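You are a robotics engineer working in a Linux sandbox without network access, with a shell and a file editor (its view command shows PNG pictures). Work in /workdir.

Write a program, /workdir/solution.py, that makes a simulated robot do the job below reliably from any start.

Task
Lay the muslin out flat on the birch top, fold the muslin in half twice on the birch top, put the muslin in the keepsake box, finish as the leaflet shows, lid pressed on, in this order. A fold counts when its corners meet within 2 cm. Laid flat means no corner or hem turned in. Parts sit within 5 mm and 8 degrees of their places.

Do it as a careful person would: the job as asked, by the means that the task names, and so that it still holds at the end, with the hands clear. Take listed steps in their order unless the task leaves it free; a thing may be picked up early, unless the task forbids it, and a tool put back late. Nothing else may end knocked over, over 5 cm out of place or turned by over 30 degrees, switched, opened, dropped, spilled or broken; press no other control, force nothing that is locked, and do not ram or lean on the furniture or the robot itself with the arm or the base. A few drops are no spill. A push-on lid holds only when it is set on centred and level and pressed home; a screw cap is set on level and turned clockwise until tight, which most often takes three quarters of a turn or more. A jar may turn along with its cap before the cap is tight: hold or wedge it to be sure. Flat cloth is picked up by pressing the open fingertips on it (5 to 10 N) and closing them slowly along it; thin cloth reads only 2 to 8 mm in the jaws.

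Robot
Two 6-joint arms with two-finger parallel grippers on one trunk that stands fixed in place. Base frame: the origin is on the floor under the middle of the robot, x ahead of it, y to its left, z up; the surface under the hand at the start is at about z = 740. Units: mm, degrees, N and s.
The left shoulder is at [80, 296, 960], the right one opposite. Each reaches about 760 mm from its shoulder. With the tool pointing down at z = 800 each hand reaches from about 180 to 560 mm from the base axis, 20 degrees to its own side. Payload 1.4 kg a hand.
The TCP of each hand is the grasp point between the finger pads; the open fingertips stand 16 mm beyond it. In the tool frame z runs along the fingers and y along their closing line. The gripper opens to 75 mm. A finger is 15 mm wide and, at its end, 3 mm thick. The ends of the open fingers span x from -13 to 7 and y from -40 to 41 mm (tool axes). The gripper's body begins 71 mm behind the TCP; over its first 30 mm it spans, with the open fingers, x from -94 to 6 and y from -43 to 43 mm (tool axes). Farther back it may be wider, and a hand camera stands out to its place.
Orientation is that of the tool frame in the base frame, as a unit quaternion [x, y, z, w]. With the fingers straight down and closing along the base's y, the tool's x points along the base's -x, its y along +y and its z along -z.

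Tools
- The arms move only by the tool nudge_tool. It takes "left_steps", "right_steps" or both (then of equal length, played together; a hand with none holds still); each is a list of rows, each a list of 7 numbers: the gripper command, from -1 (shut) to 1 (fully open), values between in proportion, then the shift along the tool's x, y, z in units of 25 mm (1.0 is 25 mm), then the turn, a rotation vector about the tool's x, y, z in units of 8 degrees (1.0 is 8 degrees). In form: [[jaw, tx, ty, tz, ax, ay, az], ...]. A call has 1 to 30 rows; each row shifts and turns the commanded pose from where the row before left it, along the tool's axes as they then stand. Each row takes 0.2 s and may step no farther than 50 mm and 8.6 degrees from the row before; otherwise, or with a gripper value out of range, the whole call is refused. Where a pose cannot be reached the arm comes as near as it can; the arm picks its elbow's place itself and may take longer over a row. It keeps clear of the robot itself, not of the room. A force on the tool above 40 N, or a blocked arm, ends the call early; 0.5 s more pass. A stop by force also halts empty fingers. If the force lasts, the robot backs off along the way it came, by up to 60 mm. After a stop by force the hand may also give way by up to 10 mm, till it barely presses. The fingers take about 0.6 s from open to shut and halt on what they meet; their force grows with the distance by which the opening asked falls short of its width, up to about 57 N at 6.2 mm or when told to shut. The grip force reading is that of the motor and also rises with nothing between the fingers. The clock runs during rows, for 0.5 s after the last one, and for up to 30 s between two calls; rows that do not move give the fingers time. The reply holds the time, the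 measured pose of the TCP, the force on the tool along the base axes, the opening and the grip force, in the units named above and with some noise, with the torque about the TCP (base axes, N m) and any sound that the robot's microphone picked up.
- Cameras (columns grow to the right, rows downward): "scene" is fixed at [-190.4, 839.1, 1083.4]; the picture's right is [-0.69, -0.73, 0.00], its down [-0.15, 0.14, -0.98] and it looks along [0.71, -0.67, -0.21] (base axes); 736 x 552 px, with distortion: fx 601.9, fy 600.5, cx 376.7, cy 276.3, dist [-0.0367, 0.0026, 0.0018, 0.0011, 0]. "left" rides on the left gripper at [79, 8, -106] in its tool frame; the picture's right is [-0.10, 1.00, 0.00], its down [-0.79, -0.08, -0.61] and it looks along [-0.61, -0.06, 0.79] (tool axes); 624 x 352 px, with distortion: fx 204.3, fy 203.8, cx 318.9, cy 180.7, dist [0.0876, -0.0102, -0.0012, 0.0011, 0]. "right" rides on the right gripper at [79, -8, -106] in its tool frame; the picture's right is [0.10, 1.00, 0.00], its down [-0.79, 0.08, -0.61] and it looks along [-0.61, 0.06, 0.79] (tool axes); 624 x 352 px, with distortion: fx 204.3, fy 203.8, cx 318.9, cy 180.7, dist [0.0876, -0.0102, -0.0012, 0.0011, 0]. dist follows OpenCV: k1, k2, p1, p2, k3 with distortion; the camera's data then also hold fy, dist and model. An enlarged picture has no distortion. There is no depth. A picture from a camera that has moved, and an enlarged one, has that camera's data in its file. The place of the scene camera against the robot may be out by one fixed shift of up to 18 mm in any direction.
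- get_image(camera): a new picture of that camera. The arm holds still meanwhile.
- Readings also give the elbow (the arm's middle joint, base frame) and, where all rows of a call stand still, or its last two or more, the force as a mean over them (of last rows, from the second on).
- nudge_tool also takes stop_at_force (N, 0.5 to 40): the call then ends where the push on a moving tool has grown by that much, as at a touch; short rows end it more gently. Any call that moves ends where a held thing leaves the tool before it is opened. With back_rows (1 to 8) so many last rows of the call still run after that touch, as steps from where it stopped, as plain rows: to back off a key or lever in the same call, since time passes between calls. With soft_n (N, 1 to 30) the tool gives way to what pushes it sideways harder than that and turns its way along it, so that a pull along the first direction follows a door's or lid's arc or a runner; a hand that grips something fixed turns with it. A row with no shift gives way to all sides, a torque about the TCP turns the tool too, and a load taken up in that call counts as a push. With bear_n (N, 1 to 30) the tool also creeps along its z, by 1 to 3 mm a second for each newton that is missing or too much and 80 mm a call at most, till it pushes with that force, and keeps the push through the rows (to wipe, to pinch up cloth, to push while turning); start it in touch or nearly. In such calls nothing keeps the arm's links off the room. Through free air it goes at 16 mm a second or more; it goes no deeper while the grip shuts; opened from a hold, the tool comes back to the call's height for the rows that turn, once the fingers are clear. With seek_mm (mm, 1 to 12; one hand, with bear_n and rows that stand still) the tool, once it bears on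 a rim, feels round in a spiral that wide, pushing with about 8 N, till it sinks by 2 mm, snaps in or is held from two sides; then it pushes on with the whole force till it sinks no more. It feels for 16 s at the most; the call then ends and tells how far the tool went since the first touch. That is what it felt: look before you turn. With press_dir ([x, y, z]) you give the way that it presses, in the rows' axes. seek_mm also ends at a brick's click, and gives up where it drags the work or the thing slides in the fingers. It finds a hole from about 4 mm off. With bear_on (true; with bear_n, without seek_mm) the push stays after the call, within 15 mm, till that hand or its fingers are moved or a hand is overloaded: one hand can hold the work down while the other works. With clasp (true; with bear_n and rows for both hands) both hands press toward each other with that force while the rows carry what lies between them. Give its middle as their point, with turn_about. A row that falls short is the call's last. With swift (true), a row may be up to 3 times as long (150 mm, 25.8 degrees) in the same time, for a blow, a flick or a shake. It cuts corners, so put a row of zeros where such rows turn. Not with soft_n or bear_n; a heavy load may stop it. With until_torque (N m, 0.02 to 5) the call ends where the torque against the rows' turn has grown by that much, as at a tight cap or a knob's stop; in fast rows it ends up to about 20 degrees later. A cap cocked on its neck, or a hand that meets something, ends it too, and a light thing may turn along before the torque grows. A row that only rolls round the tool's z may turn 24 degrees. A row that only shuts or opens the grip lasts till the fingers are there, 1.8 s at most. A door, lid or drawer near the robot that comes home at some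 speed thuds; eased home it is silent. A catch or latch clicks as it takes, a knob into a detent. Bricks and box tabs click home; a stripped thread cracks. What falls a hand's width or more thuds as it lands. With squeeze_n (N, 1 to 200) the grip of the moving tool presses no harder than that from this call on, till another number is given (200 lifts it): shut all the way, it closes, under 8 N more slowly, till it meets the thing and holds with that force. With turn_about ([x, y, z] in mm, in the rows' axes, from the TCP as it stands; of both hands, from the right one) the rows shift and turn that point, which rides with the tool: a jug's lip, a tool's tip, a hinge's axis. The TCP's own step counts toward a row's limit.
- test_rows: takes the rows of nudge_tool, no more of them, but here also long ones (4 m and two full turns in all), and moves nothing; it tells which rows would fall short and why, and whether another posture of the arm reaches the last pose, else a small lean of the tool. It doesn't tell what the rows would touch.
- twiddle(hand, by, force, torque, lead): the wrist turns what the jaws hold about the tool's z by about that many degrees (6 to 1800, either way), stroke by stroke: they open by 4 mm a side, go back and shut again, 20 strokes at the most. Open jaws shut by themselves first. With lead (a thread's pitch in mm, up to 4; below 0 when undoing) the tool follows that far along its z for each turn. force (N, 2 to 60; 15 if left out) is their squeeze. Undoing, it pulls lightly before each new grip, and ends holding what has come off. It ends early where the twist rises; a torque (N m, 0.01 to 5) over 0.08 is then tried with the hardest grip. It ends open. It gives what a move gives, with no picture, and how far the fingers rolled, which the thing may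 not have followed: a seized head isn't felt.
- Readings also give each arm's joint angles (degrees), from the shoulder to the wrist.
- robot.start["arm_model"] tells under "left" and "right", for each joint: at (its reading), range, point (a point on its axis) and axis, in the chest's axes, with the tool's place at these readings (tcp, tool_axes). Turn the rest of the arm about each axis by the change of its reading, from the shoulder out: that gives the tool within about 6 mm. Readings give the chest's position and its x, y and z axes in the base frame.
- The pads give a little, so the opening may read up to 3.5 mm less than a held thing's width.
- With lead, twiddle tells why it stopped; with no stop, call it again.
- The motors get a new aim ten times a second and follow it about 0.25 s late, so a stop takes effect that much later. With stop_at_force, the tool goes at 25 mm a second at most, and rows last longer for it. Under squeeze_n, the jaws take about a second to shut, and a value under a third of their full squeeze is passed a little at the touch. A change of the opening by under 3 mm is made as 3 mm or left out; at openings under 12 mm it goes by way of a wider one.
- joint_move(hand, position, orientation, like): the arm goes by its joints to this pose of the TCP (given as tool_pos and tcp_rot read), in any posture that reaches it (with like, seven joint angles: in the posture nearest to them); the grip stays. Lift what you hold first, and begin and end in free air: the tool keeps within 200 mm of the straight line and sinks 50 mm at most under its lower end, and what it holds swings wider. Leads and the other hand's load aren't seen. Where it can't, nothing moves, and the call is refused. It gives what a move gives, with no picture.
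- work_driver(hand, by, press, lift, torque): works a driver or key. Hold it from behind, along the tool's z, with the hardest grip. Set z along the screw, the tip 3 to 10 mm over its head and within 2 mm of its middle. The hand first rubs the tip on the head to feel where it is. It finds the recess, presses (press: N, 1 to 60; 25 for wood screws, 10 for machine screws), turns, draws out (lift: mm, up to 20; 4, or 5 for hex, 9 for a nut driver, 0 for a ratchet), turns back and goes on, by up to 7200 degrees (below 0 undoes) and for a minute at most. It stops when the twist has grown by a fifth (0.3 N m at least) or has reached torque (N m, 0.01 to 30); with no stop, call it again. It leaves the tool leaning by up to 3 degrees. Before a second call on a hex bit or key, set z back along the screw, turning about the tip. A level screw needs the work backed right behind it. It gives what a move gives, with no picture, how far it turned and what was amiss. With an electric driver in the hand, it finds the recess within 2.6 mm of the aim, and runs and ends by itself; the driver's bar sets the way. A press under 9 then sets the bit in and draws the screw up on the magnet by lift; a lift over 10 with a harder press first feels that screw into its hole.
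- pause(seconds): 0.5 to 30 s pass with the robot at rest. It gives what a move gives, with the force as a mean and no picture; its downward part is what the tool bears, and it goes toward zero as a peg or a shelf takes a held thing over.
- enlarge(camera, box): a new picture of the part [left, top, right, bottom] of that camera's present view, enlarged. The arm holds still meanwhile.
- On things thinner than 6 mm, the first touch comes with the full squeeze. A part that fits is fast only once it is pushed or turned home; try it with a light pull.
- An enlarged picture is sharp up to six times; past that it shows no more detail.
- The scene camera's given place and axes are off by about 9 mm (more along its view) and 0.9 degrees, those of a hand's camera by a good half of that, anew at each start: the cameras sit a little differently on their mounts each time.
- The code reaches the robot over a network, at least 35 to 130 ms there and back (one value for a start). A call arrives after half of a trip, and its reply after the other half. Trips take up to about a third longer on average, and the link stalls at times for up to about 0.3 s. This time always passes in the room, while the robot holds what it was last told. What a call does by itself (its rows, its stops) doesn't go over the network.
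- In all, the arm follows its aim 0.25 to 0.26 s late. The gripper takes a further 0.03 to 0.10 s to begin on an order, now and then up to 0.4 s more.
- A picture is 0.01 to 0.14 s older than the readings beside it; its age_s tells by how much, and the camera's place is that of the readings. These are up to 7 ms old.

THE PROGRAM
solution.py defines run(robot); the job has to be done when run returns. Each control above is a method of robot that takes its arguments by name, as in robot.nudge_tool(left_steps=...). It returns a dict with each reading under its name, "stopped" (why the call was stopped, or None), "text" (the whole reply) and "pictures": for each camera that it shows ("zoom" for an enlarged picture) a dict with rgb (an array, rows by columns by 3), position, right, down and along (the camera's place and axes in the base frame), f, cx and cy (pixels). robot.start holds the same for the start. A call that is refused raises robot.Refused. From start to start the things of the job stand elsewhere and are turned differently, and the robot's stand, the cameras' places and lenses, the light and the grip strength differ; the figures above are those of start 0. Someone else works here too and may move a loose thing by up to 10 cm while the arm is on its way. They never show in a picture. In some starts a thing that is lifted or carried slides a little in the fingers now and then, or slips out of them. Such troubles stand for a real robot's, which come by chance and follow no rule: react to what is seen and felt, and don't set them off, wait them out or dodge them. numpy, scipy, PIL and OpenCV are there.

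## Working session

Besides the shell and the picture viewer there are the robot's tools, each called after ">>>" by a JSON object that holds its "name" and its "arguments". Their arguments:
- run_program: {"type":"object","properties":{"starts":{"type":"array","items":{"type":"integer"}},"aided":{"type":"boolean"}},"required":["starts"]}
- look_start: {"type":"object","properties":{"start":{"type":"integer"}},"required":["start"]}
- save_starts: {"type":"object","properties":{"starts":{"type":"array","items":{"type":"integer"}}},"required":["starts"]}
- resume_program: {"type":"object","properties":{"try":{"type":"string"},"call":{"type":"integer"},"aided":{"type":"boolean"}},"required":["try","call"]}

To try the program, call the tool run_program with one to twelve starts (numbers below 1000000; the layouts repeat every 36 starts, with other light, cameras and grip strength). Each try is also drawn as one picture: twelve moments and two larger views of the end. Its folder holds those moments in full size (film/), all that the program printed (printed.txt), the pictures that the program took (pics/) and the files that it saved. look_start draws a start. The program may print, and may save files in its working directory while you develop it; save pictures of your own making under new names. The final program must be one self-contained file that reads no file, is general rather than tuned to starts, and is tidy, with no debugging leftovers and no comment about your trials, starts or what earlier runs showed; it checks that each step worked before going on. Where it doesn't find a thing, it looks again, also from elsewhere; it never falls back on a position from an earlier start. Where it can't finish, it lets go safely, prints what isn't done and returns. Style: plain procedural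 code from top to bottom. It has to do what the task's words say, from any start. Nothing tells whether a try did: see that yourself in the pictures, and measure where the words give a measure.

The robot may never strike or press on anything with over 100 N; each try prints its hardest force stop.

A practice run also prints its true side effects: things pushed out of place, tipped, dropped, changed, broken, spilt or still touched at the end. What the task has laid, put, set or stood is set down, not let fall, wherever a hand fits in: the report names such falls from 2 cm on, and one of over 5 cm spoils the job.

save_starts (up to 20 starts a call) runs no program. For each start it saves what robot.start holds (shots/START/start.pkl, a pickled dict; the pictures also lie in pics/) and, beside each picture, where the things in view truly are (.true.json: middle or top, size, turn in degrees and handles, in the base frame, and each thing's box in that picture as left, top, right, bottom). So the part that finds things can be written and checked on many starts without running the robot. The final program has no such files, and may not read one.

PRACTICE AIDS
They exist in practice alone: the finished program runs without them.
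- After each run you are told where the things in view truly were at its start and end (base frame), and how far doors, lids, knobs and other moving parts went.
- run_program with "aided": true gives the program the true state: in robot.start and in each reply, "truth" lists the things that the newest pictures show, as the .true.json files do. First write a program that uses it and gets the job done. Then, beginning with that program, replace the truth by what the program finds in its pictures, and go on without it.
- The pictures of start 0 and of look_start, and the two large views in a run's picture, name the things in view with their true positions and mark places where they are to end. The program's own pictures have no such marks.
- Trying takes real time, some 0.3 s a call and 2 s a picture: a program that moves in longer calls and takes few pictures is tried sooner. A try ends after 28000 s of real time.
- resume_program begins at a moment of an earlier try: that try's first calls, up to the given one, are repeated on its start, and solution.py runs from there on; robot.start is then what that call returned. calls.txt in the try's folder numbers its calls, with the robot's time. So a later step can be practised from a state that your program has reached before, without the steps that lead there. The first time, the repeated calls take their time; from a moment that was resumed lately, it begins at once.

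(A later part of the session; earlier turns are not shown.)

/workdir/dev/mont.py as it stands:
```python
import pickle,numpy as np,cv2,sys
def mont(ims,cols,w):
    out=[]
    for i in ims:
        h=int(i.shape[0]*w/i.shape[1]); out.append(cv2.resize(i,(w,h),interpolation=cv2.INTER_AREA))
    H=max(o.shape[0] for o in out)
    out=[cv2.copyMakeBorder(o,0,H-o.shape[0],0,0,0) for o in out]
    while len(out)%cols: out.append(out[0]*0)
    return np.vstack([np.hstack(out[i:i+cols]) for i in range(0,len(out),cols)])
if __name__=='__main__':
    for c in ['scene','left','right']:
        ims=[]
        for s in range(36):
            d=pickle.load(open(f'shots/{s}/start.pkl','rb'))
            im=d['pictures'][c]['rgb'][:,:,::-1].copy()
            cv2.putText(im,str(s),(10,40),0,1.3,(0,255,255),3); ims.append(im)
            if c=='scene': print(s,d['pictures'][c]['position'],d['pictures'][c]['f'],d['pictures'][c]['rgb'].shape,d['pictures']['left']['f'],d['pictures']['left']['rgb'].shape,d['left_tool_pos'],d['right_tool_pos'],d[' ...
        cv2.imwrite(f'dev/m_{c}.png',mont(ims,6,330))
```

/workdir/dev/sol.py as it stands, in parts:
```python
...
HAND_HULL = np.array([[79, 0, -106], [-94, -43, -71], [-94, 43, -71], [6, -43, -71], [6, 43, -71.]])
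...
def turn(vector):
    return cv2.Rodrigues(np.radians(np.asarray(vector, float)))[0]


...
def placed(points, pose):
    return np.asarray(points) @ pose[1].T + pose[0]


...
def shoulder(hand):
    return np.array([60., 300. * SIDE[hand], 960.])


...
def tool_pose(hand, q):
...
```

```bash
cd /workdir; grep -h '!!' runs/12[6-9]*/out.txt | python3 -c "
import sys,re,collections
c=collections.Counter()
for l in sys.stdin:
    why='other arm' if 'other arm' in l else 'body' if 'body' in l else 'left tool' if 'left the tool' in l else 'force' if 'force' in l else 'leant' if 'leant' in l else 'reach' if 'reach' in l else l[20:80]
    m=re.findall(r\"\['\w+', [^\]]*\]\",l); c[why,'blocked' in l,m[-1][:50] if m else '']+=1
for k,v in sorted(c.items()): print(v,k)"
```

```text
2 ('body', False, "['drag_muslin', 'move', '<genexpr>', 'send', 'send")
5 ('body', False, "['home_in', 'move_both', '<genexpr>', 'send', 'sen")
1 ('body', False, "['pinch', 'move_both', '<genexpr>', 'send', 'send'")
2 ('body', False, "['press_down', 'move_both', '<genexpr>', 'send', '")
1 ('body', False, "['uncurl', 'let_go', '<genexpr>', 'send', 'send']")
12 ('body', False, "['uncurl', 'move', '<genexpr>', 'send', 'send']")
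3 ("e_tool ['heard: snap'] ['lower', 'move', '<genexpr>', 'send'", False, "['lower', 'move', '<genexpr>', 'send', 'send']")
1 ("e_tool ['heard: thud'] ['home_in', 'move_both', '<genexpr>',", False, "['home_in', 'move_both', '<genexpr>', 'send', 'sen")
3 ('force', False, "['g', 'pinch', 'close_on_cloth', 'send', 'send']")
2 ('force', False, "['lower', 'move', '<genexpr>', 'send', 'send']")
1 ('leant', False, "['home_in', 'move_both', '<genexpr>', 'send', 'sen")
1 ('leant', False, "['let_go', '<genexpr>', 'send', 'send', 'renew_aim")
1 ('leant', False, "['move_both', '<genexpr>', 'send', 'send', 'renew_")
1 ('leant', False, "['uncurl', 'let_go', '<genexpr>', 'send', 'send']")
1 ('leant', False, "['uncurl', 'let_go', 'grip', 'send', 'send']")
3 ('leant', False, "['uncurl', 'move', '<genexpr>', 'send', 'send']")
2 ('left tool', False, "['carry', 'move', '<genexpr>', 'send', 'send']")
17 ('left tool', False, "['g', 'pinch', 'close_on_cloth', 'send', 'send']")
1 ('left tool', False, "['hang', 'move_both', '<genexpr>', 'send', 'send']")
2 ('left tool', False, "['pinch', 'move_both', '<genexpr>', 'send', 'send'")
1 ('left tool', False, "['uncurl', 'move', '<genexpr>', 'send', 'send']")
1 ('left tool', False, "['unroll_hem', 'glide', '<genexpr>', 'send', 'send")
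2 ('other arm', False, "['home_in', 'move_both', '<genexpr>', 'send', 'sen")
3 ('other arm', False, "['lay', 'let_go', '<genexpr>', 'send', 'send']")
3 ('other arm', False, "['unroll_hem', 'glide', '<genexpr>', 'send', 'send")
42 ('other arm', False, "['unroll_hem', 'let_go', '<genexpr>', 'send', 'sen")
11 ('other arm', True, "['unroll_hem', 'let_go', '<genexpr>', 'send', 'sen")
1 ('reach', False, "['take_overhang', 'move', '<genexpr>', 'send', 'se")
```

```bash
cd /workdir/dev; cat > t111.py <<'E'
from off import *
import re
def pts(hand,q):
    R=turn(q[0]*Z); p=shoulder(hand)+R@[20,0,0]; P=[]
    for a,l in zip(q[1:4],([0,0,264.2],[-59.8,0,245],[0,0,73.8])):
        R=R@turn(a*Y); p=p+R@l; P.append(p)
    return P
for f in sorted(glob.glob('../runs/12[6-9]*/out.txt')):
    for l in open(f):
        if '!!' in l and ('body' in l or 'leant' in l):
            A=re.findall(r"\('(\w+)', array\(\[([^\]]*)\]\), array\(\[([^\]]*)\]\)",l)
            for h,a,m in A:
                if h not in l.split(']')[1]: continue
                a=np.array(eval(a)); m=np.array(eval(m)); q=np.array([-m[0],m[1],m[3],m[4],90-m[5],-m[6]])
                pose=tool_pose(h,q); hull=placed(HAND_HULL,pose)
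                print(f[8:19],'leant' if 'leant' in l else 'body ',re.findall(r"\['(\w+)', '",l)[-1],h,'q',q,'pts',*[p.round() for p in pts(h,q)[1:]],'tcp',pose[0].round(),'hull',hull[np.argmin(hull[:,0])].round(), 'aim', *[p.round() for p in pts(h,a)[1:]])
E
python3 t111.py | cut -c1-250; grep -h leant ../runs/12[6-9]*/out.txt | cut -c1-140
```

```text
126_start1/ body  uncurl left q [ 11.9  25.7 157.8 -25.8  39.2 -39.4] pts [235. 337. 950.] [263. 343. 882.] tcp [300. 221. 766.] hull [196. 228. 848.] aim [ 225.  351. 1060.] [249. 358. 991.]
126_start33 leant uncurl left q [ 1.5 72.2 41.6 80.7 40.8 42.3] pts [580. 314. 997.] [561. 313. 925.] tcp [495. 225. 792.] hull [447. 333. 851.] aim [583. 332. 974.] [564. 331. 903.]
126_start33 leant home_in left q [ 1.6 74.3 36.8 82.7 40.3 42.8] pts [584. 315. 999.] [567. 314. 927.] tcp [503. 227. 793.] hull [454. 336. 852.] aim [585. 348. 954.] [566. 346. 883.]
126_start33 leant uncurl left q [ 1.6 74.2 37.  82.5 40.3 42.8] pts [584. 315. 999.] [567. 314. 927.] tcp [503. 227. 793.] hull [454. 336. 851.] aim [585. 348. 954.] [566. 346. 883.]
126_start33 leant uncurl left q [ 5.5 63.  44.7 82.6 40.6 44. ] pts [ 565.  349. 1062.] [552. 347. 990.] tcp [503. 257. 851.] hull [444. 363. 906.] aim [ 563.  348. 1070.] [551. 347. 997.]
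126_start6/ body  uncurl left q [ 11.3  21.4 163.8 -42.   48.2 -46.3] pts [211. 330. 957.] [254. 339. 897.] tcp [310. 202. 809.] hull [193. 220. 867.] aim [197. 329. 929.] [252. 340. 880.]
126_start6/ body  uncurl left q [ 13.7  20.4 159.1 -27.4  45.8 -38.4] pts [229. 341. 963.] [263. 349. 898.] tcp [310. 218. 796.] hull [197. 234. 864.] aim [204. 337. 915.] [260. 352. 869.]
126_start6/ body  uncurl left q [ 13.8  20.6 159.3 -28.7  46.  -38.5] pts [228. 341. 962.] [263. 350. 898.] tcp [311. 219. 797.] hull [198. 234. 863.] aim [238. 346. 956.] [261. 352. 887.]
126_start6/ body  home_in left q [ 13.8  20.6 159.2 -26.4  45.1 -37.5] pts [229. 341. 963.] [261. 349. 897.] tcp [306. 219. 793.] hull [194. 234. 862.] aim [236. 346. 958.] [261. 352. 889.]
127_start12 body  uncurl right q [-39.5  24.3 160.3 -50.6   5.6 -91.2] pts [ 190. -407.  952.] [ 231. -441.  901.] tcp [ 283. -562.  789.] hull [ 178. -563.  869.] aim [ 202. -184.  962.] [ 239. -154.  906.]
127_start33 body  drag_muslin left q [ 16.1  17.9 141.9  13.   -3.1 -12.1] pts [ 292.  367. 1002.] [301. 370. 929.] tcp [280. 363. 758.] hull [200. 317. 852.] aim [260. 365. 992.] [261. 366. 918.]
127_start33 body  drag_muslin left q [ 16.2  16.6 143.8  10.1  -4.8 -18.6] pts [ 285.  365. 1002.] [296. 369. 930.] tcp [283. 365. 758.] hull [205. 307. 848.] aim [277. 364. 992.] [282. 366. 918.]
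127_start34 body  uncurl right q [-40.3  31.  154.4 -64.8  10.9 -84.6] pts [ 207. -425.  937.] [ 255. -466.  899.] tcp [ 307. -608.  817.] hull [ 189. -583.  871.] aim [ 202. -182.  911.] [ 255. -138.  883.]
128_start37 body  uncurl right q [-36.5  37.6 155.8 -75.9  15.2 -86. ] pts [ 207. -409.  917.] [ 259. -448.  883.] tcp [ 313. -595.  811.] hull [ 195. -567.  863.] aim [ 238. -166.  964.] [ 270. -142.  902.]
128_start37 body  home_in right q [-36.5  37.6 155.8 -75.9  15.2 -86. ] pts [ 207. -409.  917.] [ 259. -448.  883.] tcp [ 313. -595.  811.] hull [ 195. -567.  863.] aim [ 232. -172.  960.] [ 268. -145.  901.]
128_start46 body  pinch right q [-54.7  27.6 113.8  16.9 -19.4 -52.3] pts [ 258. -579. 1040.] [ 273. -601.  971.] tcp [ 313. -619.  805.] hull [ 194. -613.  860.] aim [ 258.  -22. 1013.] [273.  -0. 944.]
128_start46 body  press_down right q [-54.5  33.5 116.3   8.1 -19.7 -51.9] pts [ 258. -577.  999.] [ 274. -600.  930.] tcp [ 315. -617.  764.] hull [ 195. -611.  819.] aim [258. -22. 985.] [272.  -2. 915.]
128_start46 body  press_down right q [-54.4  33.5 116.3   8.  -19.7 -51.9] pts [ 258. -577.  999.] [ 275. -600.  930.] tcp [ 316. -617.  764.] hull [ 196. -611.  819.] aim [259. -22. 985.] [273.  -2. 916.]
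128_start52 body  uncurl left q [ 16.6  25.1 153.3 -14.8  45.9 -29.5] pts [250. 357. 956.] [270. 363. 885.] tcp [301. 231. 778.] hull [196. 251. 856.] aim [252. 359. 953.] [270. 364. 881.]
128_start52 body  home_in left q [ 16.7  25.5 153.2 -14.8  45.9 -29.3] pts [251. 357. 955.] [270. 363. 884.] tcp [300. 231. 777.] hull [196. 252. 855.] aim [252. 358. 953.] [270. 364. 882.]
128_start57 body  uncurl left q [ 15.7  24.2 160.5 -37.1  52.7 -42.6] pts [222. 345. 952.] [260. 356. 890.] tcp [314. 215. 807.] hull [197. 236. 866.] aim [207. 339. 915.] [262. 354. 868.]
128_start57 body  uncurl left q [ 15.9  25.6 160.6 -39.5  53.3 -42.8] pts [221. 346. 948.] [260. 357. 887.] tcp [315. 215. 806.] hull [198. 237. 863.] aim [240. 348. 957.] [263. 354. 887.]
128_start57 body  home_in left q [ 15.8  24.7 159.3 -30.5  49.5 -39.3] pts [226. 347. 951.] [258. 356. 885.] tcp [305. 219. 792.] hull [194. 237. 861.] aim [238. 349. 957.] [262. 355. 888.]
128_start70 leant uncurl right q [-19.5  73.8  36.5  65.7  68.4  15.1] pts [ 554. -475. 1005.] [ 559. -477.  931.] tcp [ 473. -606.  856.] hull [ 436. -480.  871.] aim [ 551. -117.  965.] [ 548. -118.  892.]
128_start70 leant uncurl right q [-20.4  67.5  50.9  52.2  29.2  17.8] pts [ 536. -477.  997.] [ 547. -481.  924.] tcp [ 508. -541.  768.] hull [ 451. -442.  835.] aim [ 533. -122. 1008.] [ 546. -117.  936.]
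129_start12 leant unroll_hem left q [-35.3   1.2 154.9  13.1  -1.5  49.3] pts [ 206.  196. 1024.] [218. 188. 952.] tcp [242. 218. 784.] hull [187. 225. 846.] aim [ 158.  216. 1117.] [ 179.  198. 1048.]
129_start12 leant unroll_hem right q [-63.4  31.8 110.1  34.2  -5.   21. ] pts [ 220. -620. 1029.] [ 222. -624.  955.] tcp [ 236. -584.  788.] hull [ 185. -581.  854.] aim [ 182.  -14. 1140.] [ 189.    4. 1069.]
129_start39 body  uncurl left q [ 16.7  21.8 160.1 -32.3  54.3 -38.5] pts [223. 349. 958.] [258. 360. 895.] tcp [310. 217. 813.] hull [193. 242. 869.] aim [196. 344. 902.] [253. 362. 859.]
129_start39 body  uncurl left q [ 16.7  21.7 160.1 -32.3  54.2 -38.5] pts [223. 349. 959.] [258. 360. 895.] tcp [310. 217. 813.] hull [193. 242. 869.] aim [244. 348. 967.] [263. 353. 896.]
129_start39 body  home_in left q [ 16.3  20.9 158.2 -20.9  46.4 -34.5] pts [231. 350. 963.] [257. 358. 894.] tcp [298. 226. 791.] hull [189. 242. 865.] aim [240. 349. 967.] [262. 355. 896.]
129_start46 leant unroll_hem left q [-41.7   5.3 151.6  14.7 -10.4  46.3] pts [ 206.  170. 1021.] [214. 163. 948.] tcp [250. 213. 787.] hull [191. 215. 847.] aim [ 143.  204. 1102.] [ 164.  180. 1035.]
129_start46 leant unroll_hem right q [-68.6  27.3 121.   20.  -23.4  18.7] pts [ 177. -599. 1018.] [ 183. -613.  945.] tcp [ 252. -573.  793.] hull [ 182. -570.  838.] aim [ 144.  -29. 1112.] [ 151.   -3. 1044.]
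129_start46 leant unroll_hem left q [-40.2   1.9 151.   17.6 -10.   46.9] pts [ 208.  175. 1033.] [217. 167. 960.] tcp [254. 216. 799.] hull [195. 217. 858.] aim [ 149.  209. 1104.] [ 172.  186. 1038.]
129_start46 leant unroll_hem right q [-67.7  25.6 118.8  23.6 -21.8  21.3] pts [ 183. -601. 1034.] [ 189. -615.  962.] tcp [ 257. -578.  808.] hull [ 188. -572.  854.] aim [ 155.  -34. 1108.] [ 165.   -8. 1040.]
129_start57 body  uncurl left q [ 15.6  24.  159.3 -33.5  52.7 -40.4] pts [227. 347. 953.] [262. 357. 890.] tcp [313. 215. 805.] hull [197. 238. 865.] aim [202. 340. 899.] [260. 357. 857.]
129_start8/ leant home_in left q [-32.3   5.5 149.9  15.9   6.7  57.6] pts [ 230.  192. 1025.] [240. 186. 952.] tcp [251. 200. 781.] hull [203. 120. 864.] aim [ 232.  190. 1024.] [239. 186. 950.]
129_start8/ leant home_in right q [-59.3  34.7 102.3  43.8   3.   14.4] pts [ 255. -628. 1039.] [ 254. -627.  965.] tcp [ 233. -587.  799.] hull [ 194. -592.  872.] aim [ 268.   36. 1031.] [262.  27. 958.]
[379 t501]   !! nudge_tool ['the left forearm leant on something, up to 11 N'] ['uncurl', 'move', '<genexpr>', 'send', 'send'] ('left', arra
[380 t504]   !! nudge_tool ['the left forearm leant on something, up to 21 N'] ['home_in', 'move_both', '<genexpr>', 'send', 'send'] ('left'
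[381 t505]   !! nudge_tool ['the left forearm leant on something, up to 21 N'] ['uncurl', 'let_go', 'grip', 'send', 'send'] ('left', array([
[382 t506]   !! nudge_tool ['the left forearm leant on something, up to 21 N'] ['uncurl', 'let_go', '<genexpr>', 'send', 'send'] ('left', ar
[244 t279]   !! nudge_tool ['the right forearm leant on something, up to 12 N'] ['uncurl', 'move', '<genexpr>', 'send', 'send'] ('right', ar
[247 t283]   !! nudge_tool ['the right forearm leant on something, up to 12 N'] ['uncurl', 'move', '<genexpr>', 'send', 'send'] ('right', ar
[238 t242]   !! nudge_tool ['right hand out of reach, approached as far as the arm can: row 2 (row 2: the arm would meet the other arm; shor
[239 t243]   !! joint_move ['the left forearm leant on something, up to 5 N'] ['let_go', '<genexpr>', 'send', 'send', 'renew_aim']
[234 t277]   !! nudge_tool ['right hand out of reach, approached as far as the arm can: row 4 (row 4: the arm would meet the other arm; shor
[580 t690]   !! nudge_tool ['right hand out of reach, approached as far as the arm can: row 6 (row 6: the arm would meet the other arm; shor
[533 t647]   !! nudge_tool ['right hand out of reach, approached as far as the arm can: row 3 (row 3: the arm would meet the other arm; shor
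[534 t648]   !! joint_move ['the left forearm leant on something, up to 4 N'] ['move_both', '<genexpr>', 'send', 'send', 'renew_aim']
```

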